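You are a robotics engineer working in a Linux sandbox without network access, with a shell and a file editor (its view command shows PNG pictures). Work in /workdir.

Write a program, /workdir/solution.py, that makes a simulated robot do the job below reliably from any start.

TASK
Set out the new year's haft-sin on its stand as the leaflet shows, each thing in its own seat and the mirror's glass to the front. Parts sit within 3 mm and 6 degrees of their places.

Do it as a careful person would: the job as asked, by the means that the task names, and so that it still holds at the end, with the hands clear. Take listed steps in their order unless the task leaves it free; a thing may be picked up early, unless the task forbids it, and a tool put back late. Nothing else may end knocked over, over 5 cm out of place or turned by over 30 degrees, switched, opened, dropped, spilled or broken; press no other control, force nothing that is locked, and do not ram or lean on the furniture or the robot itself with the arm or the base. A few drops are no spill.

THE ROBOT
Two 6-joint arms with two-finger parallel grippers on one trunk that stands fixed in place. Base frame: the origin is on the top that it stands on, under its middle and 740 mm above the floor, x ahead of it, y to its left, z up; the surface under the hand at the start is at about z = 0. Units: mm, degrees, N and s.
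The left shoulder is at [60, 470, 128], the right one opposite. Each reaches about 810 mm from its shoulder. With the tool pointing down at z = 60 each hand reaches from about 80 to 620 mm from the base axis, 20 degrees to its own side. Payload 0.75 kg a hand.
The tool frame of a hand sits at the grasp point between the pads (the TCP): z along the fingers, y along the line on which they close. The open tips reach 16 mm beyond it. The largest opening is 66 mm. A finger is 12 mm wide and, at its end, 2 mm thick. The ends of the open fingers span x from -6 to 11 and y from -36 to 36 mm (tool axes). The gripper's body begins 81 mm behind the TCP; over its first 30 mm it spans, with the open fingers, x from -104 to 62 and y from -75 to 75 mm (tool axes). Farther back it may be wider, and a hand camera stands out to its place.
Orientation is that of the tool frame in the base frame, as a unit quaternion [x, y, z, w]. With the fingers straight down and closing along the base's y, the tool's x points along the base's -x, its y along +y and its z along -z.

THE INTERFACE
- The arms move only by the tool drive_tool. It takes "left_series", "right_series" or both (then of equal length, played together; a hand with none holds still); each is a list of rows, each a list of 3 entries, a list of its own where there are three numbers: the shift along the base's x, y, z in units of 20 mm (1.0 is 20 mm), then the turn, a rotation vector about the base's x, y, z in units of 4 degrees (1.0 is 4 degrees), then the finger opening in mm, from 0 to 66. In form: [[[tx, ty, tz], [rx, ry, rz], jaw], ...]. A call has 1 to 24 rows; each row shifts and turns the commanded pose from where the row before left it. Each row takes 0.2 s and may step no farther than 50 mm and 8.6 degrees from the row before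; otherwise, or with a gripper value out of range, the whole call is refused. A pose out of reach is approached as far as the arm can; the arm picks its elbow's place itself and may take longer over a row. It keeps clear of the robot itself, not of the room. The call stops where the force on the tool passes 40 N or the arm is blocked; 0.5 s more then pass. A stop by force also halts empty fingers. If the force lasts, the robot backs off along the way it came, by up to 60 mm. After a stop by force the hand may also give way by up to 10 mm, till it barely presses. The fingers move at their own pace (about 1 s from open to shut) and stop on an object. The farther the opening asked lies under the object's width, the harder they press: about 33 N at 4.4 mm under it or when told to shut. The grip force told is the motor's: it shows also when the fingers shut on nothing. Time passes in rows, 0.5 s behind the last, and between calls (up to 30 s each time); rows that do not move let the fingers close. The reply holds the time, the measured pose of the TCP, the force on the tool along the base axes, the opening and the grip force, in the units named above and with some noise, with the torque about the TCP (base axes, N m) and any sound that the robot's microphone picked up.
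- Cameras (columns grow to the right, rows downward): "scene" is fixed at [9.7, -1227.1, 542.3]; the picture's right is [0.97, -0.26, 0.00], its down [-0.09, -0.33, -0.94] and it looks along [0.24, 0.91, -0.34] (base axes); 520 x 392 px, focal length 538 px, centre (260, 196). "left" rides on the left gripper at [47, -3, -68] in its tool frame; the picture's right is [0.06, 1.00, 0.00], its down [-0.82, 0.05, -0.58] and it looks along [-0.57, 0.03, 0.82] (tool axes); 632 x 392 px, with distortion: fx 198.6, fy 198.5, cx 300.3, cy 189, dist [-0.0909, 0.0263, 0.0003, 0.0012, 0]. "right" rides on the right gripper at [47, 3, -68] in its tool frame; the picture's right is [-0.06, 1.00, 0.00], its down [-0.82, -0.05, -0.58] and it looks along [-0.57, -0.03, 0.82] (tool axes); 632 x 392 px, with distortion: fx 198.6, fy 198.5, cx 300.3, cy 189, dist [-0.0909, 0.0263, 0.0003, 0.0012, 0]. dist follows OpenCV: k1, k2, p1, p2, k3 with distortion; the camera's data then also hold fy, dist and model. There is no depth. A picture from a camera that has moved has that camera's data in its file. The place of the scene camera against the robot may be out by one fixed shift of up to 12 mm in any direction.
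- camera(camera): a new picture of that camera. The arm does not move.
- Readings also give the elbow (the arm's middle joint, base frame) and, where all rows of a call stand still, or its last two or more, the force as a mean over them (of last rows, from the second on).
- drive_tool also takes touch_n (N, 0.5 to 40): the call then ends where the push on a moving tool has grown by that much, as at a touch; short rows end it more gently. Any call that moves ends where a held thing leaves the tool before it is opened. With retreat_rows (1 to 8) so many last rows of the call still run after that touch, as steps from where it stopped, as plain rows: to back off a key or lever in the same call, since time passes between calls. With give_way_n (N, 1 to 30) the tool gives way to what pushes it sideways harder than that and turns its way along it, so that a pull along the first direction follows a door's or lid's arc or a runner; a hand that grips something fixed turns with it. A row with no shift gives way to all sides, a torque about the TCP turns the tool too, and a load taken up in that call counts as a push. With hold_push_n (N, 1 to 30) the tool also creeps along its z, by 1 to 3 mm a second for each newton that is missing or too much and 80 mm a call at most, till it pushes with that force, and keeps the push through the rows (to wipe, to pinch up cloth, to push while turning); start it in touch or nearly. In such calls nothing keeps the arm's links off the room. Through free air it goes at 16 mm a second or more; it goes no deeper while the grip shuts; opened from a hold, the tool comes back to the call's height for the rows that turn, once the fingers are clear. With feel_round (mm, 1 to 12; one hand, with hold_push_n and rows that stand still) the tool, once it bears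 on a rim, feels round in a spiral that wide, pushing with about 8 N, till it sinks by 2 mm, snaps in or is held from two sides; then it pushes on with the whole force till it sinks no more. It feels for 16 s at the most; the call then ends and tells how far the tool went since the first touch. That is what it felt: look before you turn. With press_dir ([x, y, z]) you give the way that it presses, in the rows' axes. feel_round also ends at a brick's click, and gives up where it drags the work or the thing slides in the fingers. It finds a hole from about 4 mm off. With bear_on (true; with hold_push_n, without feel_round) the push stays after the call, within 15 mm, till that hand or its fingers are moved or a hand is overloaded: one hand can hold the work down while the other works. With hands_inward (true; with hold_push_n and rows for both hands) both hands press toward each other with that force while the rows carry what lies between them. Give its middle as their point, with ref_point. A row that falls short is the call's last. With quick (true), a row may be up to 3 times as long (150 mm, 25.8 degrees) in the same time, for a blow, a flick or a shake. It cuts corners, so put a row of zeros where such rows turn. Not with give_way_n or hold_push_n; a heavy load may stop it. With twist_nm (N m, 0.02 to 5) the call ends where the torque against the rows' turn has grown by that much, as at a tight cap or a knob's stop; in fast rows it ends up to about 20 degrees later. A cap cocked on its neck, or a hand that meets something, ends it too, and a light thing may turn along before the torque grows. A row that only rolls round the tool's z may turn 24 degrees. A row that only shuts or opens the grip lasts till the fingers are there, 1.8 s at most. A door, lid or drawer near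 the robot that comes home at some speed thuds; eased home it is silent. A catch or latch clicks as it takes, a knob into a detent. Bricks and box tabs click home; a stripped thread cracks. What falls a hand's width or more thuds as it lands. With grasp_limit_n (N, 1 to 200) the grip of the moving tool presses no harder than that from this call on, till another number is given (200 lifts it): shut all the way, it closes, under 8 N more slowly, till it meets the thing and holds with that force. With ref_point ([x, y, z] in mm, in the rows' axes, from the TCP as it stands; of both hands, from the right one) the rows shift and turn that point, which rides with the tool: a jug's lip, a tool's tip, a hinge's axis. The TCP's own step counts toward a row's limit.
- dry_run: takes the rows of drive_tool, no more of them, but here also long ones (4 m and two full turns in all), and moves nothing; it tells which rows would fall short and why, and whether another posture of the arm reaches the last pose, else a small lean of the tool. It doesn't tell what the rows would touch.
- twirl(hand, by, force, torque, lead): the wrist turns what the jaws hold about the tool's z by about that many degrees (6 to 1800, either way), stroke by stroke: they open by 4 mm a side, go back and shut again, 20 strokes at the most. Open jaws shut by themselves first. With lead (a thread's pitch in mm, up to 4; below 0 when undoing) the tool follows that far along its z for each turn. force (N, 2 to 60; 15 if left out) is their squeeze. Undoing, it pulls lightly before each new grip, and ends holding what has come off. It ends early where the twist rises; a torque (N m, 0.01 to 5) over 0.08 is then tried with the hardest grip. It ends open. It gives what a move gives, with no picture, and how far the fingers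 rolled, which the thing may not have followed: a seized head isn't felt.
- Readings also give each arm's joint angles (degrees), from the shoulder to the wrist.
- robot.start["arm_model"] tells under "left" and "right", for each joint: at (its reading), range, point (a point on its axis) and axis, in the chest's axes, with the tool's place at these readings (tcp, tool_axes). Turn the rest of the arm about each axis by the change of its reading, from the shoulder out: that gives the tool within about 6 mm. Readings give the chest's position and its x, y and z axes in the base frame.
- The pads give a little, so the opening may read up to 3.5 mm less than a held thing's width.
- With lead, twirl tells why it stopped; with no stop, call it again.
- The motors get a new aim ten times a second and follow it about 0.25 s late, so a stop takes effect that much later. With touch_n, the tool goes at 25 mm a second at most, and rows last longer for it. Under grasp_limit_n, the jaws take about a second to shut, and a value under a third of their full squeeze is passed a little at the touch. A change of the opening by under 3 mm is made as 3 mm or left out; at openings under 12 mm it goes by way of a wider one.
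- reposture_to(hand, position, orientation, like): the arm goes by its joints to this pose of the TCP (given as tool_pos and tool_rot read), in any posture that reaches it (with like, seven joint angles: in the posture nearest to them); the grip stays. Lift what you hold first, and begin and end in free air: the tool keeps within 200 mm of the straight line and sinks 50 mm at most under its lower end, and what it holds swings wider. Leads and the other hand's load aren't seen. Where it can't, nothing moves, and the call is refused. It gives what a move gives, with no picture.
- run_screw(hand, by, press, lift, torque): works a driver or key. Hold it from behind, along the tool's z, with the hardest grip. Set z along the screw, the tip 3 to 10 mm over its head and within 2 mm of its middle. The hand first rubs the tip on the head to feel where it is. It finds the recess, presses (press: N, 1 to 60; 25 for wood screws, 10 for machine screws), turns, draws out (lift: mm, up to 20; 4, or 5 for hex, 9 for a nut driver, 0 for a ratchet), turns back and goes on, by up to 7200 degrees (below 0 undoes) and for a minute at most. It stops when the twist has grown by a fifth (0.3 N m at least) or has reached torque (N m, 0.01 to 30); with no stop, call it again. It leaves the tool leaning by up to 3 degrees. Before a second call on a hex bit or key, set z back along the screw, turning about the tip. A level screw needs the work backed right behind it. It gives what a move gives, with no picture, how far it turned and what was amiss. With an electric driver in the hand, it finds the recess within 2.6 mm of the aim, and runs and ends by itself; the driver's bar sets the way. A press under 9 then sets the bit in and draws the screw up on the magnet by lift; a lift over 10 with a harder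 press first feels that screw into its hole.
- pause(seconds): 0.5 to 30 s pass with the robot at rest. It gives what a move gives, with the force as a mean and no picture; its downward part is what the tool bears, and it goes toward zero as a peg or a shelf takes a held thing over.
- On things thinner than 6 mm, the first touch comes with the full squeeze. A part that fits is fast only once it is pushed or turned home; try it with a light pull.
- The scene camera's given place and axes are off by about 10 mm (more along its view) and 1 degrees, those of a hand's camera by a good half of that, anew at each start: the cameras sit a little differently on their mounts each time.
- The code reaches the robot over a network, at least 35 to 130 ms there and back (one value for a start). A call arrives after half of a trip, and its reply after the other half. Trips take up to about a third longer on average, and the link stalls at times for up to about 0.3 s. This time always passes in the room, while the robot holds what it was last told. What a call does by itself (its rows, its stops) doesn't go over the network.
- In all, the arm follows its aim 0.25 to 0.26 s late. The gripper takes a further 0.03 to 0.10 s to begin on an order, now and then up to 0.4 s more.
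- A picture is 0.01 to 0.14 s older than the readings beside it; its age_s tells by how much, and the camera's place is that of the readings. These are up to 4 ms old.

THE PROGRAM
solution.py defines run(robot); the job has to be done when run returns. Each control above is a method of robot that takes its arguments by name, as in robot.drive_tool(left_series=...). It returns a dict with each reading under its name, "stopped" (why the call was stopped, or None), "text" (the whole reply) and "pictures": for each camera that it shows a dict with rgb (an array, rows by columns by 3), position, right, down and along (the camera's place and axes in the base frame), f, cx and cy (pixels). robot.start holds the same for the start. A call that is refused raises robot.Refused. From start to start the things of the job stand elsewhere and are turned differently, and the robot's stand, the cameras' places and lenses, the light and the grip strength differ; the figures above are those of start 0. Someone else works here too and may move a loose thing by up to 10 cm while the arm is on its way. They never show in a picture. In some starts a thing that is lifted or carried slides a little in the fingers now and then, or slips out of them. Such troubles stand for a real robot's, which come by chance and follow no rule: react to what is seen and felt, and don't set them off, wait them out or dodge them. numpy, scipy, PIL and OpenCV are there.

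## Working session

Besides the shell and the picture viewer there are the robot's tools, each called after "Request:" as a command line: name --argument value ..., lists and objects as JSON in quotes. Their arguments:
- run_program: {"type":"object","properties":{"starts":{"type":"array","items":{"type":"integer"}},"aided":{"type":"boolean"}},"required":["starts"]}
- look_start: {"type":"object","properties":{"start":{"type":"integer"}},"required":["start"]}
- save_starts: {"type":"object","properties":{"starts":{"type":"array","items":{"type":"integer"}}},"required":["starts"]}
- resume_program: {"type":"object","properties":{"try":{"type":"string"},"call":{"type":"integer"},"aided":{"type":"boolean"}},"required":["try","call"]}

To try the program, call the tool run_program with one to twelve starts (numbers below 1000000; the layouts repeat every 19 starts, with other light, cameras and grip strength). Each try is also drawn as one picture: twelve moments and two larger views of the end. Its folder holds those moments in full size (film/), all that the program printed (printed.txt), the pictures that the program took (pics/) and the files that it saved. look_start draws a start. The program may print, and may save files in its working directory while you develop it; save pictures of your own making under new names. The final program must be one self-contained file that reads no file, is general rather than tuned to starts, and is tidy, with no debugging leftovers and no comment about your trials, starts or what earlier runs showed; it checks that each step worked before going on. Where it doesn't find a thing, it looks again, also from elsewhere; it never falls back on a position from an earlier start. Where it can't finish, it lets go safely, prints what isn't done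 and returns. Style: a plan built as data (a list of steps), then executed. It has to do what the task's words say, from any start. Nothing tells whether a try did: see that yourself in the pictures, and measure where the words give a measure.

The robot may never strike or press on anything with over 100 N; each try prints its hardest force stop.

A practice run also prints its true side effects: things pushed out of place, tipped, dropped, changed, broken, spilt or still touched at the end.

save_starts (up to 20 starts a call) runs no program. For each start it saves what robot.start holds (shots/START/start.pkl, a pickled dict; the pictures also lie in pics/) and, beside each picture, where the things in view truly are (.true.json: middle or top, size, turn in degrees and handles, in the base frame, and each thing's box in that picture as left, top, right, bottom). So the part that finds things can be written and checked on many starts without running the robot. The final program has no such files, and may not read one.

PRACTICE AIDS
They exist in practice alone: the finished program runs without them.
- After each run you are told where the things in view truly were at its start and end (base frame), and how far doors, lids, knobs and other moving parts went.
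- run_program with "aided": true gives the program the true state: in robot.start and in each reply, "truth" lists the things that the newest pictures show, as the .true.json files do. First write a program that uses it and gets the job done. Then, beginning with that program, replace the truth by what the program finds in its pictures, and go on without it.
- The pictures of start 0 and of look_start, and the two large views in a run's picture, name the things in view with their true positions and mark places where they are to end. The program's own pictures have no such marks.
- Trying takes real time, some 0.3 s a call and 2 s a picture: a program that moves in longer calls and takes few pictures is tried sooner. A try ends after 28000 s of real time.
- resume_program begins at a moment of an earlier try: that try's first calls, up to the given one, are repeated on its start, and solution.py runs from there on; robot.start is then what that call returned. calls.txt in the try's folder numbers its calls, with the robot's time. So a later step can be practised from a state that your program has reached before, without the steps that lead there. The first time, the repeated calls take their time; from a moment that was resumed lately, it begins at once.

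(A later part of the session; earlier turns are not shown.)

```bash
cd /workdir && cat src/c_view.py src/d_arm.py
```

```text
# ------------------------------------------------------------------ pictures

# Hue, saturation and value, with the table as white.
COLOURS = {
    "red": ((-10, 9), (0.42, 1), (0.45, 2)),
    "gold": ((35, 52), (0.33, 1), (0.45, 2)),
    "green": ((110, 150), (0.16, 1), (0.5, 2)),
    "grass": ((72, 150), (0.28, 1), (0, 0.62)),
    "teal": ((175, 198), (0.2, 1), (0.45, 2)),
    "blue": ((212, 234), (0.2, 1), (0.4, 2)),
    "purple": ((254, 282), (0.22, 1), (0, 2)),
    "lilac": ((240, 310), (0.035, 0.16), (0.55, 2)),
    "pink": ((305, 352), (0.09, 0.3), (0.8, 2)),
    "wine": ((330, 351), (0.2, 0.7), (0, 0.75)),
    "brown": ((5, 26), (0.22, 0.7), (0, 0.85)),
    "wood": ((10, 27), (0.16, 0.8), (0, 1.0)),
    "white": ((0, 360), (0, 0.13), (0.8, 2)),
}


def within(values, low, high):
    """1 between two bounds, fading to 0 a third beyond either."""
    return np.minimum(3 * values / max(low, 1e-6) - 2, 4 - 3 * values / high).clip(0, 1)


class View:
    """A hand camera's picture, undistorted, and the pose it was taken from."""

    BORDER = np.array([24, 16])

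    def __init__(self, picture, joints, jaw):
        self.joints, self.jaw = joints, jaw
        self.pose = self.tool = None
        self.focal = np.array([picture["f"], picture.get("fy", picture["f"])])
        centre = np.array([picture["cx"], picture["cy"]])
        self.centre = centre + self.BORDER
        raw = np.asarray(picture["rgb"], np.float32) / 255
        self.size = np.array(raw.shape[1::-1]) + 2 * self.BORDER
        lens = [np.c_[np.r_[np.diag(self.focal), [[0, 0]]], np.r_[c, 1]] for c in (centre, self.centre)]
        maps = cv2.initUndistortRectifyMap(lens[0], np.array(picture.get("dist", [0.] * 5), float),
                                           None, lens[1], tuple(self.size.tolist()), cv2.CV_32FC1)
        self.inside = cv2.remap(np.ones(raw.shape[:2], np.uint8), *maps, cv2.INTER_NEAREST)
        rgb = cv2.remap(raw, *maps, cv2.INTER_CUBIC, borderMode=cv2.BORDER_REPLICATE)
        self.rgb = cv2.GaussianBlur(rgb / self.white(raw), (0, 0), 0.6).clip(0.01, None)
        self.tones = self.rgb @ np.float32([[0.35, 1.2, 0.4], [0.45, -1.2, 0.4], [0.2, 0, -0.8]])
        self.hsv = cv2.cvtColor(self.rgb, cv2.COLOR_RGB2HSV)
        self.likeness, self.slopes = {}, {}

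    @staticmethod
    def white(raw):
        """The colour of the pale table and tray in this picture."""
        pixels = cv2.blur(raw, (5, 5))[::4, ::4].reshape(-1, 3)
        top, bottom = pixels.max(1), pixels.min(1)
        pale = (bottom > 0.68 * top) & (top > 0.55 * np.percentile(top, 95))
        if pale.sum() < 50:
            return np.float32([0.8, 0.8, 0.8])
        unclipped = pale & (top < 0.97)
        tinted = pixels[unclipped if unclipped.sum() > 50 else pale]
        tint = np.median(tinted / tinted.mean(1, keepdims=True), 0)
        return (tint * np.median(pixels[pale].mean(1))).astype(np.float32)

    def like(self, colour):
        """How much each pixel looks like a named colour, from 0 to 1."""
        if colour not in self.likeness:
            hue, saturation, value = cv2.split(self.hsv)
            (first, last), saturations, values = COLOURS[colour]
            off_hue = abs((hue - (first + last) / 2 + 180) % 360 - 180) - (last - first) / 2
            self.likeness[colour] = ((1 - off_hue / 8).clip(0, 1) * within(saturation, *saturations)
                                     * within(value, *values))
        return self.likeness[colour]

    def agreement(self, pixels, pieces):
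        """From 0.4 to 1: whether each pixel has the colour of its piece."""
        colours, found = np.array([piece.colour for piece in pieces]), np.full(pixels.shape[:-1], 0.5)
        for colour in COLOURS.keys() & set(colours):
            found[..., colours == colour] = lookup(self.like(colour), pixels[..., colours == colour, :])
        return 0.4 + 0.6 * found

    def pixels(self, local):
        """Pixels of points given in the camera's own axes."""
        return local[..., :2] / np.maximum(local[..., 2:], 1e-3) * self.focal + self.centre

    def project(self, points):
        return self.pixels(carry(inverse(self.pose), points))

    def on_level(self, pixels, height):
        """Where the rays through these pixels meet a level plane."""
        flat = (np.asarray(pixels, float) - self.centre) / self.focal
        rays = np.concatenate([flat, np.ones(flat.shape[:-1] + (1,))], -1) @ self.pose[:3, :3].T
        eye = self.pose[:3, 3]
        return eye + rays * (height - eye[2]) / np.minimum(rays[..., 2:], -1e-3)

    def hulls(self, shape, pose):
        """(piece, its hull in pixels, the hull's corners on the thing), back to front."""
        local = inverse(self.pose) @ pose
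        eye = inverse(local)[:3, 3]
        for solid in sorted(shape, key=lambda s: -abs(s.points[:, 2].mean() - eye[2])):
            for piece in [solid] + [d for d in solid.decals if d.faces(eye)]:
                seen = carry(local, piece.points)
                ahead = seen[:, 2] > 3
                if ahead.sum() >= 3:
                    pixels = self.pixels(seen[ahead])
                    order = cv2.convexHull(pixels.astype(np.float32), returnPoints=False)[:, 0]
                    yield piece, pixels[order], piece.points[ahead][order]

    def paint(self, hulls):
        """A picture of which hull lies on top at each pixel, counted from 1."""
        labels = np.zeros(self.size[::-1], np.uint8)
        for number, (_, pixels, _) in enumerate(hulls, 1):
            cv2.fillConvexPoly(labels, np.rint(pixels * 16).astype(np.int32), number % 256 or 1, shift=4)
        return labels

    def unhidden(self, bodies=()):
        """The pixels that neither the fingers nor these (shape, pose) bodies cover."""
        bodies = list(bodies) + [(finger_shape(self.jaw, part), self.tool) for part in FINGER_PARTS]
        covered = self.paint(h for shape, pose in bodies for h in self.hulls(shape, pose))
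        free = (self.inside > 0) & (covered == 0)
        return cv2.erode(free.astype(np.uint8), np.ones((7, 7), np.uint8), borderValue=0)

    def outline(self, shape, pose, free, spacing=3.0):
        """Visible edge points on the thing, their outward normals and their pieces."""
        hulls = list(self.hulls(shape, pose))
        labels, local = self.paint(hulls), inverse(self.pose) @ pose
        found = [(np.zeros((0, 3)), np.zeros((0, 2)), np.zeros(0, object))]
        for number, (piece, pixels, corners) in enumerate(hulls, 1):
            sides = np.roll(pixels, -1, 0) - pixels
            spans = length(sides, axis=1) + 1e-9
            along = np.arange(0, spans.sum(), spacing)
            side = np.searchsorted(np.cumsum(spans), along, side="right")
            part = (along - (np.cumsum(spans) - spans)[side]) / spans[side]
            after = (side + 1) % len(pixels)
            depth = carry(local, corners)[:, 2]
            weight = part / depth[after] / (part / depth[after] + (1 - part) / depth[side])
            points = corners[side] + (corners[after] - corners[side]) * weight[:, None]
            normals = sides[side, ::-1] * [1, -1] / spans[side, None]
            at = pixels[side] + sides[side] * part[:, None]
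            inner = lookup(labels, at - 1.2 * normals).astype(int)
            outer = lookup(labels, at + 1.7 * normals)
            own = (inner >= number) & (inner <= number + len(piece.decals))
            keep = own & (outer < number) & (lookup(free, at) > 0) & (points[:, 2] > piece.floor)
            if not piece.crisp:
                keep &= outer == 0
            found.append((points[keep], normals[keep], np.full(keep.sum(), piece, object)))
        return [np.concatenate(column) for column in zip(*found)]

    def contrast(self, pixels, normals, dark, blur):
        """How clearly an edge runs through each pixel, square to its normal, from 0 to 1."""
        if blur not in self.slopes:
            soft = cv2.GaussianBlur(self.tones, (0, 0), blur)
            across, down = (cv2.Sobel(soft, cv2.CV_32F, *way, scale=blur / 3) for way in ((1, 0), (0, 1)))
            self.slopes[blur] = [across[..., 0].copy(), down[..., 0].copy(), (across ** 2).sum(2),
                                 (across * down).sum(2), (down ** 2).sum(2)]
        at, (u, v) = pixels.astype(np.float32), normals.T.astype(np.float32)
        x, y, xx, xy, yy = (cv2.remap(image, at, None, cv2.INTER_LINEAR) for image in self.slopes[blur])
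        square = (u * u * xx + 2 * u * v * xy + v * v * yy).clip(0)
        strength = np.where(dark, u * x + v * y, np.sqrt(square)) - np.sqrt((xx + yy - square).clip(0))
        return strength.clip(0) / (abs(strength) + 0.1)

    def edges(self, pixels, normals, dark, reach):
        """Distance along each normal to the likeliest edge, and that edge's strength."""
        steps = np.arange(-reach - 1.5, reach + 1.51, 0.5)
        at = (pixels[:, None] + normals[:, None] * steps[:, None]).astype(np.float32)
        tones = cv2.remap(self.tones, at, None, cv2.INTER_LINEAR, borderMode=cv2.BORDER_REPLICATE)
        slope, steps = tones[:, 4:] - tones[:, :-4], steps[2:-2]
        slope = np.where(dark[:, None], slope[..., 0], length(slope, axis=2))
        middle = slope[:, 1:-1]
        peak = (middle >= slope[:, :-2]) & (middle > slope[:, 2:]) & (middle > 0.02)
        merit = peak * np.sqrt(middle.clip(0, 0.4)) * np.exp(-(steps[1:-1] / reach) ** 2)
        rows, best = np.arange(len(pixels)), merit.argmax(1) + 1
        before, top, after = (slope[rows, best + k] for k in (-1, 0, 1))
        finer = (0.25 * (before - after) / np.minimum(before - 2 * top + after, -1e-9)).clip(-0.5, 0.5)
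        return steps[best] + finer, top * (merit.max(1) > 0)


def lookup(image, pixels):
    """The image's values at the nearest pixels; zero beyond its border."""
    column, row = np.moveaxis(np.rint(pixels).astype(int), -1, 0)
    inside = (column >= 0) & (column < image.shape[1]) & (row >= 0) & (row < image.shape[0])
    return image[row * inside, column * inside] * inside


@dataclass
class Fit:
    """A pose fitted to edges, what they tell of it, and how many agree in place and in colour."""
    pose: np.ndarray
    information: np.ndarray
    hits: int = 0
    share: float = 0.0
    merit: float = 0.0


def surest(fit, freer):
    """A fit, unless one that was left more freedom is clearly better."""
    return freer if freer.merit > 1.12 * fit.merit + 3 else fit


def ranked(looks, shape, guess, poses, blur):
    """Poses near a guess, sorted by how well their outlines lie on the pictures' edges."""
    scores = -1e-6 * length(offset(poses, guess), axis=1)
    for view, free in looks:
        points, normals, pieces = view.outline(shape, guess, free, spacing=2 + 2 * blur)
        if len(points):
            pixels = view.pixels(carry(inverse(view.pose) @ poses, points))
            dark = np.array([piece.dark for piece in pieces])
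            scores += (view.contrast(pixels, normals, dark, blur) * lookup(free, pixels)
                       * view.agreement(pixels - 1.5 * normals, pieces)).sum(1)
    return poses[np.argsort(-scores)]


def lattice(spans, spacings):
    """Every step, in three shifts and three turns, on a grid within the spans."""
    counts = np.ceil(np.array(spans) / spacings - 0.25).astype(int)
    return np.array(list(itertools.product(*[range(-n, n + 1) for n in counts]))) * spacings


def fit_edges(looks, shape, guess, spread, reaches, anchor=None, pivot=ORIGIN):
    """Moves a shape till its outline lies on the edges in (view, free mask) looks.

    `spread` tells how far, in three shifts and three turns about the pivot, the
    pose may stray from `anchor` (the guess, if none is given).
    """
    pose, prior = guess, np.diag(1 / np.square(np.array(spread, float)))
    anchor = guess if anchor is None else anchor
    for reach in reaches:
        marks = []
        for view, free in looks:
            points, normals, pieces = view.outline(shape, pose, free)
            if len(points):
                pixels = view.project(carry(pose, points))
                dark = np.array([piece.dark for piece in pieces])
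                distance, strength = view.edges(pixels, normals, dark, reach)
                edge = (pixels * normals).sum(1) + distance
                coloured = view.agreement(pixels + normals * (distance[:, None] - 1.5), pieces)
                marks.append((view, points, normals, edge, np.minimum(strength / 0.12, 1), coloured))
        if not marks:
            return Fit(guess, np.zeros((6, 6)))
        for _ in range(3):
            information, pull = np.zeros((6, 6)), prior @ offset(anchor, pose, pivot)
            hits = total = merit = 0
            for view, points, normals, edge, weight, coloured in marks:
                world = carry(pose, points)
                local = carry(inverse(view.pose), world)
                across = normals * view.focal / local[:, 2:]
                slope = np.c_[across, -(across * local[:, :2]).sum(1) / local[:, 2]] @ view.pose[:3, :3].T
                jacobian = np.c_[slope, np.radians(np.cross(world - carry(pose, pivot), slope))]
                error = edge - (view.pixels(local) * normals).sum(1)
                trust = weight / (1 + (error / (0.3 * reach)) ** 2) ** 2
                information += jacobian.T @ (jacobian * trust[:, None])
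                pull += jacobian.T @ (trust * error)
                hits, total = hits + int(((abs(error) < 0.9) & (weight > 0)).sum()), total + len(error)
                merit += coloured @ (np.sqrt(weight) * np.exp(-error ** 2))
            pose = nudged(pose, np.linalg.solve(information + prior, pull), pivot)
    return Fit(pose, information, hits, hits / total, merit)


# ---------------------------------------------------------------------- arms

class Trouble(Exception):
    """A move or a step didn't go as it should."""


# How far an arm may be out: joint zeros, place of its base, shift and turn of its camera.
FLAW_SPREAD = np.array([2, 1, 1, 4, 4, 5, 10, 10, 4, 6, 6, 6, 0.6, 0.6, 0.6])
LEARNING = np.array([0.25, 0.4, 0.45, 0.25, 0.3, 0.25])  # how much of a joint's miss is put down to sag
OPEN = 66.0


def trailing(joints):
    """By how many degrees gravity pulls each joint off its aim, and friction holds it back."""
    _, lift, elbow, roll, pitch, _ = np.radians(joints).T
    hand = np.sin(lift + elbow) * np.cos(pitch) + np.cos(lift + elbow) * np.sin(pitch) * np.cos(roll)
    weight = 0.2 * np.cos(lift) + np.sin(lift) + 0.75 * np.sin(lift + elbow) + 0.13 * hand
    gravity = np.outer(weight, [0, 0.9, 0, 0, 0, 0]) + np.outer(hand, [0, 0, 0.1, 0, 0.58, 0]) + [0, 0, 0.5, 0, 0, 0]
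    return gravity, np.outer(abs(weight), [0, 0.48, 0, 0, 0, 0]) + [0.28, 0.08, 0.42, 0.1, 0.08, 0.25]


def camera_pose(picture):
    axes = np.array([picture[axis] for axis in ("right", "down", "along")]).T
    return frame(picture["position"], Rotation.from_matrix(axes).as_matrix())


class Arm:
    """An arm and its camera; it drives to true poses despite friction and false readings."""

    def __init__(self, robot, side):
        self.robot, self.side = robot, side
        model = robot.start["arm_model"][side]
        self.linkage = Linkage(np.add(robot.start["chest position"], model["point"][1]),
                               np.sign(model["axis"][0][2]))
        self.flaws = np.zeros(len(FLAW_SPREAD))
        self.read(robot.pause(seconds=1))
        self.command = self.linkage.forward(self.joints)
        self.mount = inverse(self.command) @ camera_pose(self.picture())
        self.sag = np.zeros(6)
        self.jaw = OPEN
        self.load = None
        self.grip = self.first_grip = np.eye(4)  # the load's pose in the tool, now and as it was taken

    def read(self, reply):
        """Takes up a reply; the tool's place refines the joints' rounded angles."""
        joints = np.delete(reply[self.side + "_joint angles"], 2)
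        tips = self.linkage.forward(joints + np.eye(7, 6) * 0.01)[:, :3, 3]
        slope = (tips[:6] - tips[6]).T / 0.01
        miss = reply[self.side + "_tool_pos"] - tips[6]
        self.joints = joints + slope.T @ np.linalg.solve(slope @ slope.T + np.eye(3), miss)
        self.opening = reply[self.side + "_opening"]

    def tool_at(self, joints, flaws=None):
        flaws = self.flaws if flaws is None else flaws
        return shifted(self.linkage.forward(joints + flaws[:6]), flaws[6:9])

    def eye(self, flaws=None):
        """The camera's true pose in the tool's axes."""
        return nudged(self.mount, (self.flaws if flaws is None else flaws)[9:])

    def joints_for(self, poses):
        return self.linkage.solve(shifted(poses, -self.flaws[6:9])) - self.flaws[:6]

    @property
    def tool(self):
        return self.tool_at(self.joints)

    def picture(self):
        return self.robot.camera(camera=self.side)["pictures"][self.side]

    def look(self):
        picture = self.picture()
        joints = self.linkage.solve(camera_pose(picture) @ inverse(self.mount))
        dump(self) #D
        return self.locate(View(picture, joints, self.opening))

    def locate(self, view):
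        view.tool = self.tool_at(view.joints)
        view.pose = view.tool @ self.eye()
        return view

    def reposture(self, pose):
        """Goes to a pose by the joints, after which the commanded pose is known exactly."""
        self.read(self.robot.reposture_to(hand=self.side, position=list(pose[:3, 3]),
                                          orientation=list(Rotation.from_matrix(pose[:3, :3]).as_quat())))
        self.command = pose

    def send(self, commands, jaw=None, still=2, **options):
        """Plays commanded poses, one to a row, and then rests for some rows."""
        self.jaw = self.jaw if jaw is None else float(np.clip(jaw, 0, OPEN))
        rows = []
        for pose in commands:
            step, self.command = offset(pose, self.command), pose
            count = int(max(length(step[:3]) / 45, length(step[3:]) / 8)) + 1
            rows += [[list(step[:3] / 20 / count), list(step[3:] / 4 / count), self.jaw]] * count
        rows += [[[0, 0, 0], [0, 0, 0], self.jaw]] * still
        for first in range(0, len(rows), 24):
            reply = self.robot.drive_tool(**{self.side + "_series": rows[first:first + 24]}, **options)
            self.read(reply)
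            if reply["stopped"]:
                self.command = self.linkage.forward(self.joints)
                raise Trouble(f"the {self.side} arm was stopped: {reply['stopped']}")

    def steer(self, path, still=2, free=True):
        """Drives through joint angles, leading each joint by its sag and friction.

        After a move through free air, what is left of the miss corrects the sag.
        """
        path = np.atleast_2d(path)
        steps = np.diff(np.vstack([self.joints, path]), axis=0)
        way = np.sign(steps) * (abs(steps) > 0.01)
        gravity, friction = trailing(path)
        self.send(self.linkage.forward(path + self.sag - gravity + friction * way), still=still)
        if free:
            self.sag += LEARNING * (path[-1] - self.joints).clip(-1, 1) * abs(way[-1])

    def glide(self, goal, pace=9, free=True):
        """Drives straight to a pose, by about `pace` mm to a row."""
        step = offset(goal, self.tool)
        rows = int(length(step * np.repeat([1, 4], 3)) / pace) + 2
        self.steer(self.joints_for(nudged(self.tool, np.outer(np.arange(1, rows + 1) / rows, step))), free=free)

    def set_jaw(self, jaw, **options):
        self.send([], jaw, still=3, **options)

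    def at_height(self, joints, point, height):
        """These joint angles with the shoulder turned to bring a point of the tool to a height."""
        joints = np.array(joints)
        for _ in range(3):
            here = carry(self.tool_at(joints), point)
            lever = length(here[:2] - self.linkage.shoulder[:2])
            joints[1] += np.degrees((here[2] - height) / lever)
        return joints

    def landing(self, joints, point, height):
        return carry(self.tool_at(self.at_height(joints, point, height)), point)[:2]

    def line_up(self, pose, point, rise, tolerance):
        """Hovers so that the shoulder alone can then lower a point of the tool to its place.

        Friction makes the big joints coarse, so the last trimming is left to the wrist.
        """
        goal = carry(pose, point)
        hover = self.at_height(self.joints_for(pose), point, goal[2] + rise)
        for _ in range(12):
            landing = self.landing(self.joints, point, goal[2])
            miss, wanted = goal[:2] - landing, self.joints.copy()
            astray = abs(hover - self.joints) > [0.3, np.inf, 0.6, 1.5, 1.5, 0.7]
            too_high = carry(self.tool, point)[2] - goal[2] - rise
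            note('  line',miss,'dz',too_high,'dq',hover-self.joints) #D
            if astray.any():
                wanted = np.where(astray | (abs(hover - self.joints) > 0.15), hover, wanted)
            elif length(miss) > tolerance:
                slope = np.array([self.landing(self.joints + step, point, goal[2]) - landing
                                  for step in np.eye(6)[3:5]]).T
                wanted[3:5] += slope.T @ np.linalg.solve(slope @ slope.T + 0.1 * np.eye(2), miss)
            elif abs(too_high) < 0.4 * rise:
                return True
            level = self.at_height(wanted, point, goal[2] + rise)
            wanted[1] = level[1] if abs(level[1] - self.joints[1]) > 0.03 * rise else self.joints[1]
            self.steer(wanted)
        return False

    def lower(self, point, height):
        """Lowers a point of the tool by the shoulder alone; returns the height that it gets to."""
        rows = int(abs(carry(self.tool, point)[2] - height) / 3) + 2
        self.steer(np.linspace(self.joints, self.at_height(self.joints, point, height), rows + 1)[1:], free=False)
        return carry(self.tool, point)[2]
```

```bash
cd /workdir && cat src/e_see.py src/f_plan.py src/g_work.py; cat dev/x_try.py dev/rec.py dev/build.py
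```

```text
# --------------------------------------------------------------- calibration

@dataclass
class Sighting:
    """The stand or the fingers as a view showed them, and how far to trust that."""
    view: View
    seen: np.ndarray
    weight: np.ndarray

    @classmethod
    def of(cls, view, camera, fit, slack):
        doubt = 6 * inverse(fit.information + 1e-4 * np.eye(6)) + np.diag(np.square(np.repeat(slack, 3)))
        return cls(view, inverse(camera) @ fit.pose, np.linalg.cholesky(inverse(doubt)).T)


def sight_fingers(arm, view, span):
    """Finds the fingertips in a view, within a span of where the arm's camera expects them."""
    eye, shape, pose = arm.eye(), finger_shape(view.jaw, FINGERTIP), np.eye(4)
    close = copy.copy(view)
    close.pose = eye
    looks = [(close, view.inside)]
    for reach, spacing, blur in ((span, 2, 2.5), (3, 1, 1)):
        steps = lattice([reach] * 3 + [0] * 3, spacing)
        pose = ranked(looks, shape, pose, nudged(pose, steps), blur)[0]
    fit = fit_edges(looks, shape, pose, [5, 5, 5, 1, 1, 2], (4, 3, 2, 2))
    note('  fingers',arm.side,fit.hits,fit.share,offset(fit.pose,np.eye(4))) #D
    return Sighting.of(view, eye, fit, (0.8, 0.8)) if fit.share > 0.7 else None


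def sight_stand(view, guess, span, things=()):
    """Finds the stand in a view whose direction may be out by some degrees."""
    looks, pose = [(view, view.unhidden((t.kind.shape, t.pose) for t in things))], guess
    for spans, spacings, blur in (([0, 0, 0, span, span, span], 1.2, 3),
                                  ([0, 0, 2 * span, 1.8, 1.8, 1.8], [1, 1, 4, 0.6, 0.6, 0.6], 1.5)):
        steps = nudged(view.pose, lattice(spans, spacings)) @ inverse(view.pose)
        pose = ranked(looks, STAND, pose, steps @ pose, blur)[0]
    fit = fit_edges(looks, STAND, pose, [15, 15, 15, 4, 4, 4], (6, 5, 4, 3, 3, 2, 2))
    note('  stand',fit.hits,fit.share,offset(fit.pose,guess)) #D
    return Sighting.of(view, view.pose, fit, (0.4, 0.08)) if fit.share > 0.6 and fit.hits > 120 else None


def level_pose(x, y, yaw):
    return frame((x, y, 0), turn(Z, yaw))


def yaw_of(pose):
    return np.degrees(np.arctan2(pose[..., 1, 0] - pose[..., 0, 1], pose[..., 0, 0] + pose[..., 1, 1]))


def calibrate(arms, stand, of_stand, of_fingers):
    """Fits the arms' flaws and the stand's pose to the sightings; returns that pose."""
    def errors(values):
        pose, found = level_pose(*values[:3]), [values[2:3] / 5]
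        for arm, flaws in zip(arms, values[3:].reshape(len(arms), -1)):
            found.append(flaws / FLAW_SPREAD)
            eye = arm.eye(flaws)
            for sightings, origin in ((of_stand[arm], pose), (of_fingers[arm], np.eye(4))):
                if sightings:
                    joints = np.array([s.view.joints for s in sightings])
                    tools = arm.tool_at(joints, flaws) if origin is pose else np.eye(4)
                    misses = offset(tools @ eye @ [s.seen for s in sightings], origin)
                    found.append(([s.weight for s in sightings] @ misses[..., None]).ravel())
        return np.concatenate(found)

    values = np.r_[stand[:2, 3], yaw_of(stand), np.ravel([arm.flaws for arm in arms])]
    for loss in ("soft_l1", "cauchy"):
        values = least_squares(errors, values, loss=loss, f_scale=2.5, max_nfev=20).x
    note('calibrated',values[:3],np.percentile(abs(errors(values)),[50,90,100]),'\n',values[3:].reshape(2,-1)) #D
    for arm, flaws in zip(arms, values[3:].reshape(len(arms), -1)):
        arm.flaws = flaws
    return level_pose(*values[:3])


# ------------------------------------------------------------ finding things

STAND_SIGNS = [("wood", np.vstack([rectangle(-95, 95, -155, 155, 30)[::5], spots((60, 30))])),
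               ("not wood", rectangle(-135, 135, -195, 195, 25)[::5])]


def resemblance(looks, signs, poses):
    """How well the pictures show the signs' colours for a thing at each pose, from 0 to 1."""
    score = np.ones(len(poses))
    for colour, points in signs:
        world, hits, seen = carry(poses, points), 0, 0.1 * len(points)
        for view, free in looks:
            pixels, rays = view.project(world), world - view.pose[:3, 3]
            weight = lookup(free, pixels) * (rays[..., 2] ** 2 / (rays ** 2).sum(-1)) ** 2
            hits += (lookup(view.like(colour.removeprefix("not ")), pixels) * weight).sum(1)
            seen += weight.sum(1)
        score *= 1 - hits / seen if colour.startswith("not ") else np.sqrt(hits / seen)
    return score


def grid(xs, ys, spacing):
    x, y = np.meshgrid(np.arange(*xs, spacing), np.arange(*ys, spacing))
    return np.c_[x.ravel(), y.ravel(), np.zeros(x.size)]


def rough_stand(views):
    """The stand's pose as one arm's views show it by its colour, or None."""
    looks = [(view, view.unhidden()) for view in views]
    places = grid((200, 500), (-250, 250), 12)
    poses = frame(places[:, None], turn(Z, np.arange(-16, 17, 4))).reshape(-1, 4, 4)
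    score = resemblance(looks, STAND_SIGNS, poses)
    note('rough stand',score.max(),offset(poses[score.argmax()],np.eye(4))) #D
    return poses[score.argmax()] if score.max() > 0.3 else None


def measure(looks, kind, guess, spread, search, hidden=-np.inf):
    """Fits a thing's outline, starting from the best few poses up to `search` from the guess."""
    shape, pivot = sunk(kind.shape, hidden), Z * kind.hold
    spacing = np.repeat([1.7, np.degrees(4 / max(kind.height, kind.radius))], 3)
    poses, fits = ranked(looks, shape, guess, nudged(guess, lattice(search, spacing), pivot), 1.4), []
    while len(poses) and len(fits) < 4:
        fits.append(fit_edges(looks, shape, poses[0], spread, (3, 2, 2), guess, pivot))
        poses = poses[length(offset(poses, poses[0], pivot) / spacing, axis=1) > 1.9]
    return max(fits, key=lambda fit: fit.merit)


def candidates(looks, kind, places):
    """(merit, thing) for the likeliest of these places for a kind of thing."""
    colour, points = kind.signs[0]
    middle = [(0, 0, np.mean(points, 0)[2])]
    poses = frame(places[resemblance(looks, [(colour, middle)], frame(places)) > 0.35])
    score = resemblance(looks, kind.signs, poses)
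    for _ in range(kind.count + 2):
        if not (score > 0.15).any():
            return
        best = poses[score.argmax()]
        near = sorted(looks, key=lambda look: -clearness(*look, carry(best, middle[0])))[:3]
        fit = measure(near, kind, best, [8, 8, 3, 1, 1, 0.01 if kind.round else 8], [8, 8, 3, 0, 0, 0])
        colours = resemblance(looks, kind.signs, fit.pose[None])[0]
        note('    cand',kind.name,fit.pose[:3,3],score.max(),colours,fit.share,fit.hits) #D
        yield max(score.max(), colours) * fit.share, Thing(kind, fit.pose)
        score[length(poses[:, :3, 3] - best[:3, 3], axis=1) < 30] = 0


def clearness(view, free, point):
    """How well a view shows the surroundings of a point."""
    around = point + ring(25, 0, count=8)
    ray = point - view.pose[:3, 3]
    return lookup(free, view.project(around)).mean() ** 2 * -ray[2] / length(ray) ** 2


def apart(a, b):
    """Whether two things can both be where they were seen."""
    room = sum(thing.kind.radius if thing.kind.round else 8 for thing in (a, b))
    return length(a.place[:2] - b.place[:2]) > 0.7 * room


def find_things(looks, wanted, places, others=()):
    """The things of the wanted kinds (named once for each) that the pictures show."""
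    found = [each for kind in dict.fromkeys(wanted) for each in candidates(looks, kind, places)]
    wanted, things = list(wanted), []
    for merit, thing in sorted(found, key=lambda each: -each[0]):
        if merit > 0.15 and thing.kind in wanted and all(apart(thing, t) for t in [*things, *others]):
            wanted.remove(thing.kind)
            things.append(thing)
            note('  found',thing.kind.name,thing.place,merit) #D
    return things


# ------------------------------------------------------------- keeping clear

PINCH = np.array([3.9, 0, 12])  # the point of the tool between the fingertips
REACH = 585                     # how far from its shoulder a wrist is taken
HAND_BALLS = np.array([(x, y, -82, 16) for x in (-11, 11) for y in range(-60, 61, 20)]
                      + [(52, 0, -76, 13), (35, 0, -92, 17), (-80, 0, -116, 29), (-45, 0, -108, 24)]
                      + [(0, 0, z, 34) for z in (-115, -145, -175, -200)], float)


def slab(pose, half_x, half_y, top, radius=0.0, bottom=-1000.0, at=(0, 0)):
    """An obstacle: an upright block with rounded corners; with no sides left, a post."""
    return (*carry(pose, (*at, 0))[:2], np.radians(yaw_of(pose)), half_x, half_y, radius, bottom, top)


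def post(place, radius, top, bottom=-1000.0):
    return slab(frame(place), 0, 0, top, radius, bottom)


def slabs_of(thing):
    kind, pose = thing.kind, thing.pose
    if not kind.round:
        return [slab(pose, 7, half, pose[2, 3] + top) for half, top in ((50, 122), (38, 140), (18, 151))]
    if pose[2, 2] > 0.9:
        return [post(carry(pose, Z * kind.height / 2), kind.radius, pose[2, 3] + kind.height)]
    middles = carry(pose, np.outer(np.linspace(0.1, 0.9, 5) * kind.height, Z))
    return [post(middle, kind.radius, middle[2] + kind.radius) for middle in middles]


def load_balls(kind):
    if not kind.round:
        return np.array([(0, y, z, 6) for z, half in zip(range(6, 150, 12), [20, 20] + [44] * 7 + [38, 30, 15])
                         for y in np.linspace(-half, half, 9)])
    return np.array([(*point, 0) for z in np.linspace(0, kind.height, 5) for point in ring(kind.radius, z, count=12)])


def body_balls(arm, joints, jaw, loaded=True):
    """Middles and radii of balls that fill an arm, its hand and its load."""
    cuts = np.array([FINGERTIP[0], FINGERTIP[1], (-45, -24, 26, 5, 30), (-68, -26, 26, 6, 38)])
    along = [np.interp(np.arange(-66, 16, 9), cuts[::-1, 0], column[::-1]) for column in cuts.T]
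    fingers = [(x, side * (jaw / 2 + y), z, 0) for z, x0, x1, y0, y1 in zip(*along) for side in (1, -1)
               for x, y in ((x0, y0), (x1, y0), (x0, y1), (x1, y1), ((x0 + x1) / 2, y1))]
    balls = np.vstack([fingers, HAND_BALLS])
    if arm.load and loaded:
        load = load_balls(arm.load.kind)
        balls = np.vstack([balls, np.c_[carry(arm.grip, load[:, :3]), load[:, 3]]])
    tools = arm.tool_at(joints)
    wrist, elbow = carry(tools, -HAND * Z), arm.linkage.elbow(joints)
    forearm = np.stack([wrist + part * (elbow - wrist) for part in np.linspace(0.12, 1, 8)], -2)
    return (np.concatenate([carry(tools, balls[:, :3]), forearm], -2), np.r_[balls[:, 3], [38] * 8])


def gaps(middles, radii, obstacles):
    """For each obstacle, how near each set of balls comes to it."""
    found = []
    for x, y, yaw, half_x, half_y, radius, bottom, top in obstacles:
        dx, dy, z = middles[..., 0] - x, middles[..., 1] - y, middles[..., 2]
        beside = np.hypot((abs(dx * np.cos(yaw) + dy * np.sin(yaw)) - half_x).clip(0),
                          (abs(dy * np.cos(yaw) - dx * np.sin(yaw)) - half_y).clip(0)) - radius
        above = np.maximum(z - top, bottom - z)
        gap = np.hypot(beside.clip(0), above.clip(0)) + np.maximum(beside, above).clip(None, 0)
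        found.append((gap - radii).min(1))
    return np.array(found)


def clearance(middles, radii, obstacles):
    return gaps(middles, radii, obstacles).min(0)


def allowed(joints):
    return ((joints > JOINT_LOW) & (joints < JOINT_HIGH)).all(-1)


def strain(arm, poses):
    """How awkward tool poses are for an arm; infinite where it can't take them."""
    joints = arm.joints_for(poses)
    stretch = length(carry(poses, -HAND * Z) - arm.linkage.shoulder, axis=-1)
    cost = (((stretch - 510) / 35).clip(0) ** 2 + (joints[..., 3] / 45) ** 2 + (joints[..., 5] / 110) ** 2
            + ((45 - joints[..., 4]) / 15).clip(0) ** 2 + ((joints[..., 2] - 150) / 15).clip(0) ** 2)
    return np.where(allowed(joints), cost, np.inf)


def swing(arm, start, end, parts):
    """Poses between two, with the wrist going round the shoulder and the hand's slope kept."""
    def split(pose):
        wrist = carry(pose, -HAND * Z) - arm.linkage.shoulder
        bearing = np.degrees(np.arctan2(wrist[1], wrist[0]))
        heading = np.degrees(np.arctan2(-pose[0, 1], pose[1, 1]))
        values = [bearing, length(wrist[:2]), wrist[2], (heading - bearing + 180) % 360 - 180]
        return np.array(values), turn(Z, -heading) @ pose[:3, :3]

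    (a, slope_a), (b, slope_b) = split(start), split(end)
    bearing, out, up, heading = (a + np.outer(parts, b - a)).T
    rotation = turn(Z, bearing + heading) @ from_rotvec(np.outer(parts, to_rotvec(slope_b @ slope_a.T))) @ slope_a
    wrist = arm.linkage.shoulder + turn(Z, bearing)[..., 0] * out[:, None] + np.outer(up, Z)
    return frame(wrist + HAND * rotation[..., 2], rotation)


def extent(arm, start, end):
    """The length of a swing, with a degree counted as 4 mm."""
    poses = swing(arm, start, end, np.linspace(0, 1, 5))
    return length(offset(poses[1:], poses[:-1]) * np.repeat([1, 4], 3), axis=1).sum()


def raised(arm, pose, level):
    """The pose lifted to a level, and drawn toward the shoulder if that is out of reach."""
    pose = shifted(pose, Z * max(level - pose[2, 3], 0))
    wrist = carry(pose, -HAND * Z) - arm.linkage.shoulder
    out = length(wrist[:2])
    excess = max(out - np.sqrt(max(REACH ** 2 - wrist[2] ** 2, 0)), 0)
    return shifted(pose, -excess * wrist * [1, 1, 0] / out)


def routes(arm, start, goal):
    """Ways from start to goal as lists of poses: up and over first, then round about."""
    levels = np.arange(min(start[2, 3], goal[2, 3]), 340, 22)
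    ends = [(raised(arm, start, level), raised(arm, goal, level)) for level in levels]
    for out, back in ends:
        yield [start, out, back, goal]
    for detour in (50, 100, 160):
        for (out, back), part in itertools.product(ends[::2], (0.5, 0.8, 0.2)):
            for aside in ring(detour, 0, count=8):
                yield [start, out, shifted(swing(arm, out, back, [part])[0], aside), back, goal]


def plan_route(arm, goal, obstacles, jaw, room=16):
    """The first route that leaves room all the way (less only near its ends), else the roomiest."""
    ends = np.array([arm.tool, goal])
    at_ends = clearance(*body_balls(arm, arm.joints_for(ends), jaw), obstacles)
    best, best_spare = None, -np.inf
    for route in routes(arm, *ends):
        poses = np.vstack([swing(arm, a, b, np.linspace(0, 1, int(extent(arm, a, b) / 10) + 2)[1:])
                           for a, b in zip(route, route[1:])])
        away = length(poses[:, None, :2, 3] - ends[:, :2, 3], axis=2)
        joints = arm.joints_for(poses)
        if not allowed(joints[length(poses[:, :3, 3] - ends[0, :3, 3], axis=1) > 30]).all():
            continue
        wanted = np.minimum((at_ends - 1 + 0.2 * away).min(1), room)
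        spare = (clearance(*body_balls(arm, joints, jaw), obstacles) - wanted).min()
        if spare > best_spare:
            best, best_spare = route, spare
        if spare >= 0:
            break
    note('  route',arm.side,best_spare,at_ends,*[p[:3,3].round() for p in best or []]) #D
    if best_spare < -0.6 * room:
        raise Trouble(f"the {arm.side} arm has no clear way")
    return best


def follow(arm, route, pace):
    """Drives a route at about `pace` mm to a row, easing in and out of each leg."""
    path = []
    for a, b in zip(route, route[1:]):
        size = extent(arm, a, b)
        if size > 1:
            rows = int(size / pace + np.sqrt(size) / 4) + 2
            parts = np.r_[np.linspace(0, 1, rows + 1)[1:], 1]
            path.extend(arm.joints_for(swing(arm, a, b, (parts + (1 - np.cos(np.pi * parts)) / 2) / 2)))
    if path:
        arm.steer(path[:-1])


def viewpoints(arm, target, distances, obstacles, ahead=9, room=22):
    """Clear tool poses whose camera has a point `ahead` degrees off the fingers' way, with their strain."""
    toward = target - arm.linkage.shoulder
    bearing = np.degrees(np.arctan2(toward[1], toward[0]))
    heading, lean, distance = np.array(list(itertools.product(range(-75, 76, 15), range(-10, 41, 10), distances))).T
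    rotation = pointing(bearing + heading, lean)
    camera = target - pointing(bearing + heading, lean + ahead)[..., 2] * distance[:, None]
    poses = frame(camera - rotation @ arm.mount[:3, 3], rotation)
    cost = strain(arm, poses)
    good = (cost < 6) & (clearance(*body_balls(arm, arm.joints_for(poses), OPEN), obstacles) > room)
    return poses[good], cost[good]


def varied(arm, poses, cost, count):
    """Some of the poses: the easiest, and then those that differ most from the ones chosen."""
    chosen, joints = list(np.argsort(cost)[:1]), arm.joints_for(poses) * [3, 2, 1, 1.5, 1.5, 0.5]
    while 0 < len(chosen) < min(count, len(poses)):
        unlike = length(joints[:, None] - joints[chosen], axis=2).min(1)
        chosen.append(np.argmax(unlike / (1 + 0.1 * cost)))
    return poses[chosen]


# ------------------------------------------------------------- the workplace

# Where the left hand looks the table over from: x, y, heading and lean; the right one mirrors it.
SURVEY = [(330, 400, 0, -5), (200, 330, -20, -20), (170, 200, -30, -15), (260, 130, 0, -10),
          (360, 110, -10, 5), (430, 150, 10, 10), (440, 330, -20, 8), (420, 470, 10, 5),
          (300, 480, 30, -5)]
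TABLE = ((20, 570), (-640, 640))


class Workplace:
    """The two arms, and what they have seen of the table."""

    def __init__(self, robot):
        self.arms = [Arm(robot, side) for side in ("left", "right")]
        self.stand, self.things, self.surveyed = level_pose(336, 0, 0), [], False
        Rec.job=self #D

    def other(self, arm):
        return self.arms[arm is self.arms[0]]

    def fixtures(self):
        """The stand, the furniture and the robot's own trunk, as obstacles."""
        stand = self.stand
        found = [slab(stand, 2000, 2000, TRAY_TOP if self.surveyed else 175),
                 slab(stand, 108, 168, BOARD_TOP), slab(stand, 32, 168, STEP_TOP, at=(76, 0)),
                 post((-10, 0, 0), 60, 50), post((-10, 0, 0), 45, 1000)]
        found += [slab(stand, 0, 0, 40, 20, at=(0, side * CUP_Y)) for side in (1, -1)]
        found += [slab(np.eye(4), 200, 2000, top, at=(200 + x, 0)) for x, top in ((583, 90), (610, 170), (655, 500))]
        for each in self.arms:
            found += [post(each.linkage.shoulder, 100, 25), post(each.linkage.shoulder, 72, 165)]
        return found

    def clutter(self, *without):
        """The fixtures and all things but some, as obstacles."""
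        return self.fixtures() + [s for thing in self.things if thing not in without for s in slabs_of(thing)]

    def obstacles(self, arm):
        """All that an arm has to keep clear of, the other arm included."""
        other = self.other(arm)
        middles, radii = body_balls(other, other.joints, other.jaw)
        return self.clutter(arm.load) + [
            post(middle, radius + 8, middle[2] + radius + 8, middle[2] - radius - 8)
            for number, (middle, radius) in enumerate(zip(middles, radii)) if radius > 0 or number % 9 == 0]

    def travel(self, arm, goal):
        route = plan_route(arm, goal, self.obstacles(arm), max(arm.opening, arm.jaw))
        follow(arm, route, 22 if arm.load else 32)

    def aside(self, arm):
        return frame((280, 450 * np.sign(arm.linkage.shoulder[1]), 260), pointing(0, 0))

    def park(self, arm):
        if length(arm.tool[:3, 3] - self.aside(arm)[:3, 3]) > 40:
            self.travel(arm, self.aside(arm))

    def tour(self, arm):
        """Pictures of an arm's half of the table."""
        side, views = np.sign(arm.linkage.shoulder[1]), []
        self.park(self.other(arm))
        for x, y, heading, lean in SURVEY:
            self.travel(arm, frame((x, side * y, 255), pointing(side * heading, lean)))
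            views.append(arm.look())
        return views

    def survey(self):
        """Calibrates both arms on the stand, and finds the things."""
        for arm in self.arms:
            arm.reposture(self.aside(arm))
        views, of_stand, of_fingers = {}, {arm: [] for arm in self.arms}, {arm: [] for arm in self.arms}
        guesses = {}
        for arm in self.arms:
            views[arm] = self.tour(arm)
            guesses[arm] = rough_stand(views[arm])
            target = carry(guesses[arm], BOARD_TOP * Z)
            poses = varied(arm, *viewpoints(arm, target, (250, 300), self.obstacles(arm)), 8)
            for pose, jaw in zip(sorted(poses, key=lambda p: arm.joints_for(p)[5]), itertools.cycle((45, 25, OPEN))):
                arm.jaw = jaw
                self.travel(arm, pose)
                views[arm].append(arm.look())
            arm.jaw = OPEN
        self.stand = guesses[self.arms[0]]
        for finger_span, stand_span in ((12, 9), (0, 2)):
            for arm in self.arms:
                of_fingers[arm] = [s for view in views[arm][-6:] if (s := sight_fingers(arm, view, finger_span))]
            calibrate(self.arms, self.stand, of_stand, of_fingers)
            for arm in self.arms:
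                located = [arm.locate(view) for view in views[arm]]
                guess = self.stand if of_stand[arm] else guesses[arm]
                near = [view for view in located if clearness(view, view.unhidden(), guess[:3, 3]) > 0]
                of_stand[arm] = [s for view in near if (s := sight_stand(view, guess, stand_span))]
            self.stand = calibrate(self.arms, self.stand, of_stand, of_fingers)
        looks = [(arm.locate(view), view.unhidden()) for arm in self.arms for view in views[arm]]
        self.things = find_things(looks, [kind for kind in KINDS for _ in range(kind.count)], self.floor(*TABLE))
        self.surveyed = True

    def floor(self, xs, ys):
        """Places beside the stand where a thing might stand."""
        places = grid(xs, ys, 4) + Z * TRAY_TOP / 2
        return places[(abs(carry(inverse(self.stand), places)[:, :2]) > (112, 172)).any(1)]
def run(robot):
    job=Job(robot); job.survey()
    for step in PLAN:
        note('STEP',step.name)
        try: job.perform(step)
        except Exception as e:
            note('FAILED',traceback.format_exc()[-200:] if not isinstance(e,Trouble) else e)
            for a in job.arms:
                try:
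                    if a.jaw<5:
                        a.look(); a.set_jaw(OPEN); a.load=None; a.glide(shifted(a.tool,Z*50)); a.look()
                except Exception as e: note('FAILED again',e); return
    for arm in job.arms: job.park(arm)
import pickle,traceback,time
np.set_printoptions(precision=2,suppress=True,linewidth=200)
class Rec:
    now=0; calls=0; truth=None
    def __init__(s,r):
        s._r=r; s.start=r.start; s.Refused=r.Refused; s.f=open('log.pkl','wb'); pickle.dump(r.start,s.f); Rec.truth=r.start.get('truth')
    def __getattr__(s,name):
        def call(**kw):
            o=getattr(s._r,name)(**kw); Rec.now=o.get('t',Rec.now); Rec.calls+=1; Rec.last=o
            if 'truth' in o: Rec.truth=o['truth']
            e=dict(o); e['pictures']={k:{a:b for a,b in p.items() if a!='rgb'} for k,p in o.get('pictures',{}).items()}
            pickle.dump((name,kw,e),s.f); s.f.flush(); return o
        return call
def note(*a):
    with open('dbg.txt','a') as f: print('%d/%.0f'%(Rec.calls,Rec.now),*[('%.2f'%x if isinstance(x,(float,np.floating)) else x) for x in a],file=f)
def recorded(run):
    def wrapped(robot):
        try: run(Rec(robot))
        except Exception: note(traceback.format_exc()); raise
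        note('end cpu',time.process_time())
    return wrapped
def truth(kind,pose):
    T=Rec.truth
    if isinstance(T,dict): T=T.get('things')
    if not T: return ''
    key={'red egg':'red wooden','blue egg':'blue wooden','candle':'red candle'}.get(kind.name,kind.name)
    c=[t for t in T if key in t['name'] and 'holder' not in t['name']]
    if not c: return 'T-'
    t=min(c,key=lambda t:length(np.array(t['centre'][:2])-pose[:2,3]))
    return 'T %g,%g,%g t%g'%(*t['centre'][:2],t['foot_top_z'][0],t['tilt'])
def dump(arm):
    J=Rec.job
    with open('state.pkl','ab') as f: pickle.dump((Rec.calls,dict(stand=J.stand,things=[(t.kind.name,t.pose) for t in J.things],done={k:J.things.index(t) for k,t in getattr(J,'done',{}).items() if t in J.things},arms=[dict(joints=a.joints,opening=a.opening,flaws=a.flaws,grip=a.grip,first_grip=a.first_grip,load=J.things.index(a.load) if a.load else None) for a in J.arms])),f)
import glob,sys,re
src=''.join(open(f).read() for f in sorted(glob.glob('/workdir/src/[a-z]_*.py')))
if sys.argv[1]=='final':
    src=''.join(l for l in src.splitlines(True) if not l.rstrip().endswith('#D'))
else:
    src+='\n\n'+open('/workdir/dev/rec.py').read()
    if sys.argv[1]!='dev': src+='\n\n'+open(sys.argv[1]).read()
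    src+='\n\nrun=recorded(run)\n'
open('/workdir/solution.py','w').write(src); compile(src,'solution.py','exec'); print(len(src.splitlines()),'lines')
```

Request:
run_program --starts '[1,8,4,9]' --aided true

```text
start 1: the simulator could not run this start; take another

start 8: the program did not end by itself; ended at 120 s after 78 calls; force stops 0; side effects: none; picture: runs/014_start8/film.png
truly, at the start (base frame, mm): white sumac bowl middle [445.0, -299.0, 27.0], turned -111.0 degrees; blue coin bowl middle [158.0, 331.0, 19.0], turned -73.0 degrees; small purple bowl middle [324.0, -388.0, 19.0], turned 147.0 degrees; pink pudding bowl middle [246.0, -211.0, 23.0], turned -26.0 degrees; teal sprout bowl middle [265.0, 235.0, 37.0], turned -90.0 degrees; green oleaster bowl middle [355.0, -215.0, 27.0], turned -90.0 degrees; small red apple middle [168.0, 148.0, 20.0], turned 72.0 degrees; garlic bulb middle [426.0, -216.0, 26.0], turned -135.0 degrees; red wooden egg middle [337.0, 223.0, 30.0], turned 132.0 degrees; blue wooden egg middle [301.0, 339.0, 30.0], turned 79.0 degrees; arched mirror middle [505.0, -275.0, 81.0], turned -90.0 degrees; brass candlestick middle [443.0, 463.0, 34.0], turned 179.0 degrees; red candle middle [510.0, -65.0, 49.0], turned -90.0 degrees; brass candlestick middle [512.0, 7.0, 40.0], turned -149.0 degrees; red candle middle [510.0, -135.0, 49.0], turned -90.0 degrees; haft-sin stand middle [336.0, 10.0, 24.0], turned -90.0 degrees
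truly, at the end (base frame, mm): white sumac bowl middle [445.0, -299.0, 27.0], turned -111.0 degrees; blue coin bowl middle [158.0, 331.0, 19.0], turned -73.0 degrees; small purple bowl middle [324.0, -388.0, 19.0], turned 147.0 degrees; pink pudding bowl middle [246.0, -211.0, 23.0], turned -26.0 degrees; teal sprout bowl middle [265.0, 235.0, 37.0], turned -90.0 degrees; green oleaster bowl middle [355.0, -215.0, 27.0], turned -90.0 degrees; small red apple middle [168.0, 148.0, 20.0], turned 72.0 degrees; garlic bulb middle [426.0, -216.0, 26.0], turned -135.0 degrees; red wooden egg middle [337.0, 223.0, 30.0], turned 132.0 degrees; blue wooden egg middle [301.0, 339.0, 30.0], turned 79.0 degrees; arched mirror middle [505.0, -275.0, 81.0], turned -90.0 degrees; brass candlestick middle [443.0, 463.0, 34.0], turned 179.0 degrees; red candle middle [510.0, -65.0, 49.0], turned -90.0 degrees; brass candlestick middle [512.0, 7.0, 40.0], turned -149.0 degrees; red candle middle [510.0, -135.0, 49.0], turned -90.0 degrees; haft-sin stand middle [336.0, 10.0, 24.0], turned -90.0 degrees

start 4: the simulator could not run this start; take another

start 9: the simulator could not run this start; take another
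```

```bash
cd /workdir && ls runs | tail -5 && ls runs/014_start8 && cat runs/014_start8/printed.txt | tail -20; tail -5 runs/014_start8/calls.txt; tail -20 runs/014_start8/dbg.txt; ps aux | head -20; df -h /workdir | tail -1; free -m
```

```text
013_start8
014_start1
014_start4
014_start8
014_start9
calls.txt
dbg.txt
film
film.png
log.pkl
pics
printed.txt
solution.py
state.pkl
74 114.5 s camera
75 116.5 s drive_tool
76 116.7 s camera
77 119.5 s drive_tool
78 119.5 s camera
78/120   fingers right 120 0.95 [-0.42  0.28  0.72 -0.32  0.11 -0.27]
78/120 calibrated [336.98  14.62   0.8 ] [0.25 0.79 4.08] 
 [[-0.66  0.42  0.24 -0.19  1.6  -4.66  2.    1.58  2.72  1.27  4.29 -2.06 -0.37 -0.57  0.14]
 [ 0.21  0.1  -0.23  1.98 -2.62 -0.91 -2.   -1.58 -0.84 -7.12  0.76  7.76  0.08 -0.26  0.14]]
78/120   stand 419 1.00 [-0.31 -0.2  -1.03  0.11  0.15 -0.09]
78/120   stand 261 0.97 [ 0.3  -1.28 -0.37 -0.14  0.1  -0.19]
78/120   stand 518 0.96 [ 0.45 -0.77  0.7  -0.18  0.35 -0.19]
78/120   stand 542 0.96 [-0.23  0.06  0.26  0.14  0.48 -0.02]
78/120   stand 752 0.96 [ 0.17  0.33 -0.34 -0.02  0.37 -0.02]
78/120   stand 464 0.82 [-0.33 -0.21 -0.94 -0.02  0.33 -0.07]
78/120   stand 487 0.68 [-0.52 -0.16 -0.62 -0.09  0.81 -0.05]
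78/120   stand 555 0.94 [-0.21 -0.08 -0.16 -0.02  0.55 -0.14]
78/120   stand 629 0.91 [ 0.09 -0.43  0.07 -0.09  0.53 -0.09]
78/120   stand 733 0.98 [ 0.06  0.11  0.08 -0.07  0.44 -0.02]
78/120   stand 713 0.98 [-0.06  0.05 -0.17 -0.09  0.41 -0.03]
78/120   stand 813 0.99 [-0.35  0.15  0.09 -0.02  0.52 -0.03]
78/120   stand 742 0.95 [-0.2   0.19  0.26 -0.07  0.45 -0.05]
78/120   stand 828 0.98 [-0.21  0.01  0.09 -0.03  0.48 -0.01]
78/120   stand 448 0.97 [-0.14  0.17  0.26  0.11  0.07  0.05]
78/120   stand 499 0.95 [-0.32 -0.99  0.98 -0.01  0.2  -0.01]
USER       PID %CPU %MEM    VSZ   RSS TTY      STAT START   TIME COMMAND
root         1  0.3  0.3  65600 13232 ?        S<Ll 18:40   0:35 /process_api --firecracker-init --addr 0.0.0.0:2024 --max-ws-buffer-size 32768 --block-local-connections --log-vsock-port 5002 --control-vsock-port 5001 --listen-vsock-port 2024 --tcp-readiness-only --auth-required
root         2  0.0  0.0      0     0 ?        S    18:40   0:00 [kthreadd]
root         3  0.0  0.0      0     0 ?        S    18:40   0:00 [pool_workqueue_release]
root         4  0.0  0.0      0     0 ?        I<   18:40   0:00 [kworker/R-rcu_gp]
root         5  0.0  0.0      0     0 ?        I<   18:40   0:00 [kworker/R-sync_wq]
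root         6  0.0  0.0      0     0 ?        I<   18:40   0:00 [kworker/R-kvfree_rcu_reclaim]
root         7  0.0  0.0      0     0 ?        I<   18:40   0:00 [kworker/R-slub_flushwq]
root         8  0.0  0.0      0     0 ?        I<   18:40   0:00 [kworker/R-netns]
root        10  0.0  0.0      0     0 ?        I<   18:40   0:00 [kworker/0:0H-kblockd]
root        13  0.0  0.0      0     0 ?        I<   18:40   0:00 [kworker/R-mm_percpu_wq]
root        14  0.0  0.0      0     0 ?        S    18:40   0:00 [ksoftirqd/0]
root        15  0.0  0.0      0     0 ?        I    18:40   0:00 [rcu_preempt]
root        16  0.0  0.0      0     0 ?        S    18:40   0:00 [rcu_exp_par_gp_kthread_worker/0]
root        17  0.0  0.0      0     0 ?        S    18:40   0:00 [rcu_exp_gp_kthread_worker]
root        18  0.0  0.0      0     0 ?        S    18:40   0:00 [migration/0]
root        19  0.0  0.0      0     0 ?        I<   18:40   0:00 [kworker/R-vmap_drain]
root        20  0.0  0.0      0     0 ?        I<   18:40   0:00 [kworker/R-vmap_drain_helpers]
root        21  0.0  0.0      0     0 ?        S    18:40   0:00 [cpuhp/0]
root        22  0.0  0.0      0     0 ?        S    18:40   0:00 [cpuhp/1]
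/dev/vda        252G  2.9G   79G   4% /
               total        used        free      shared  buff/cache   available
Mem:            3984         269        3813          13          52        3715
Swap:              0           0           0
```

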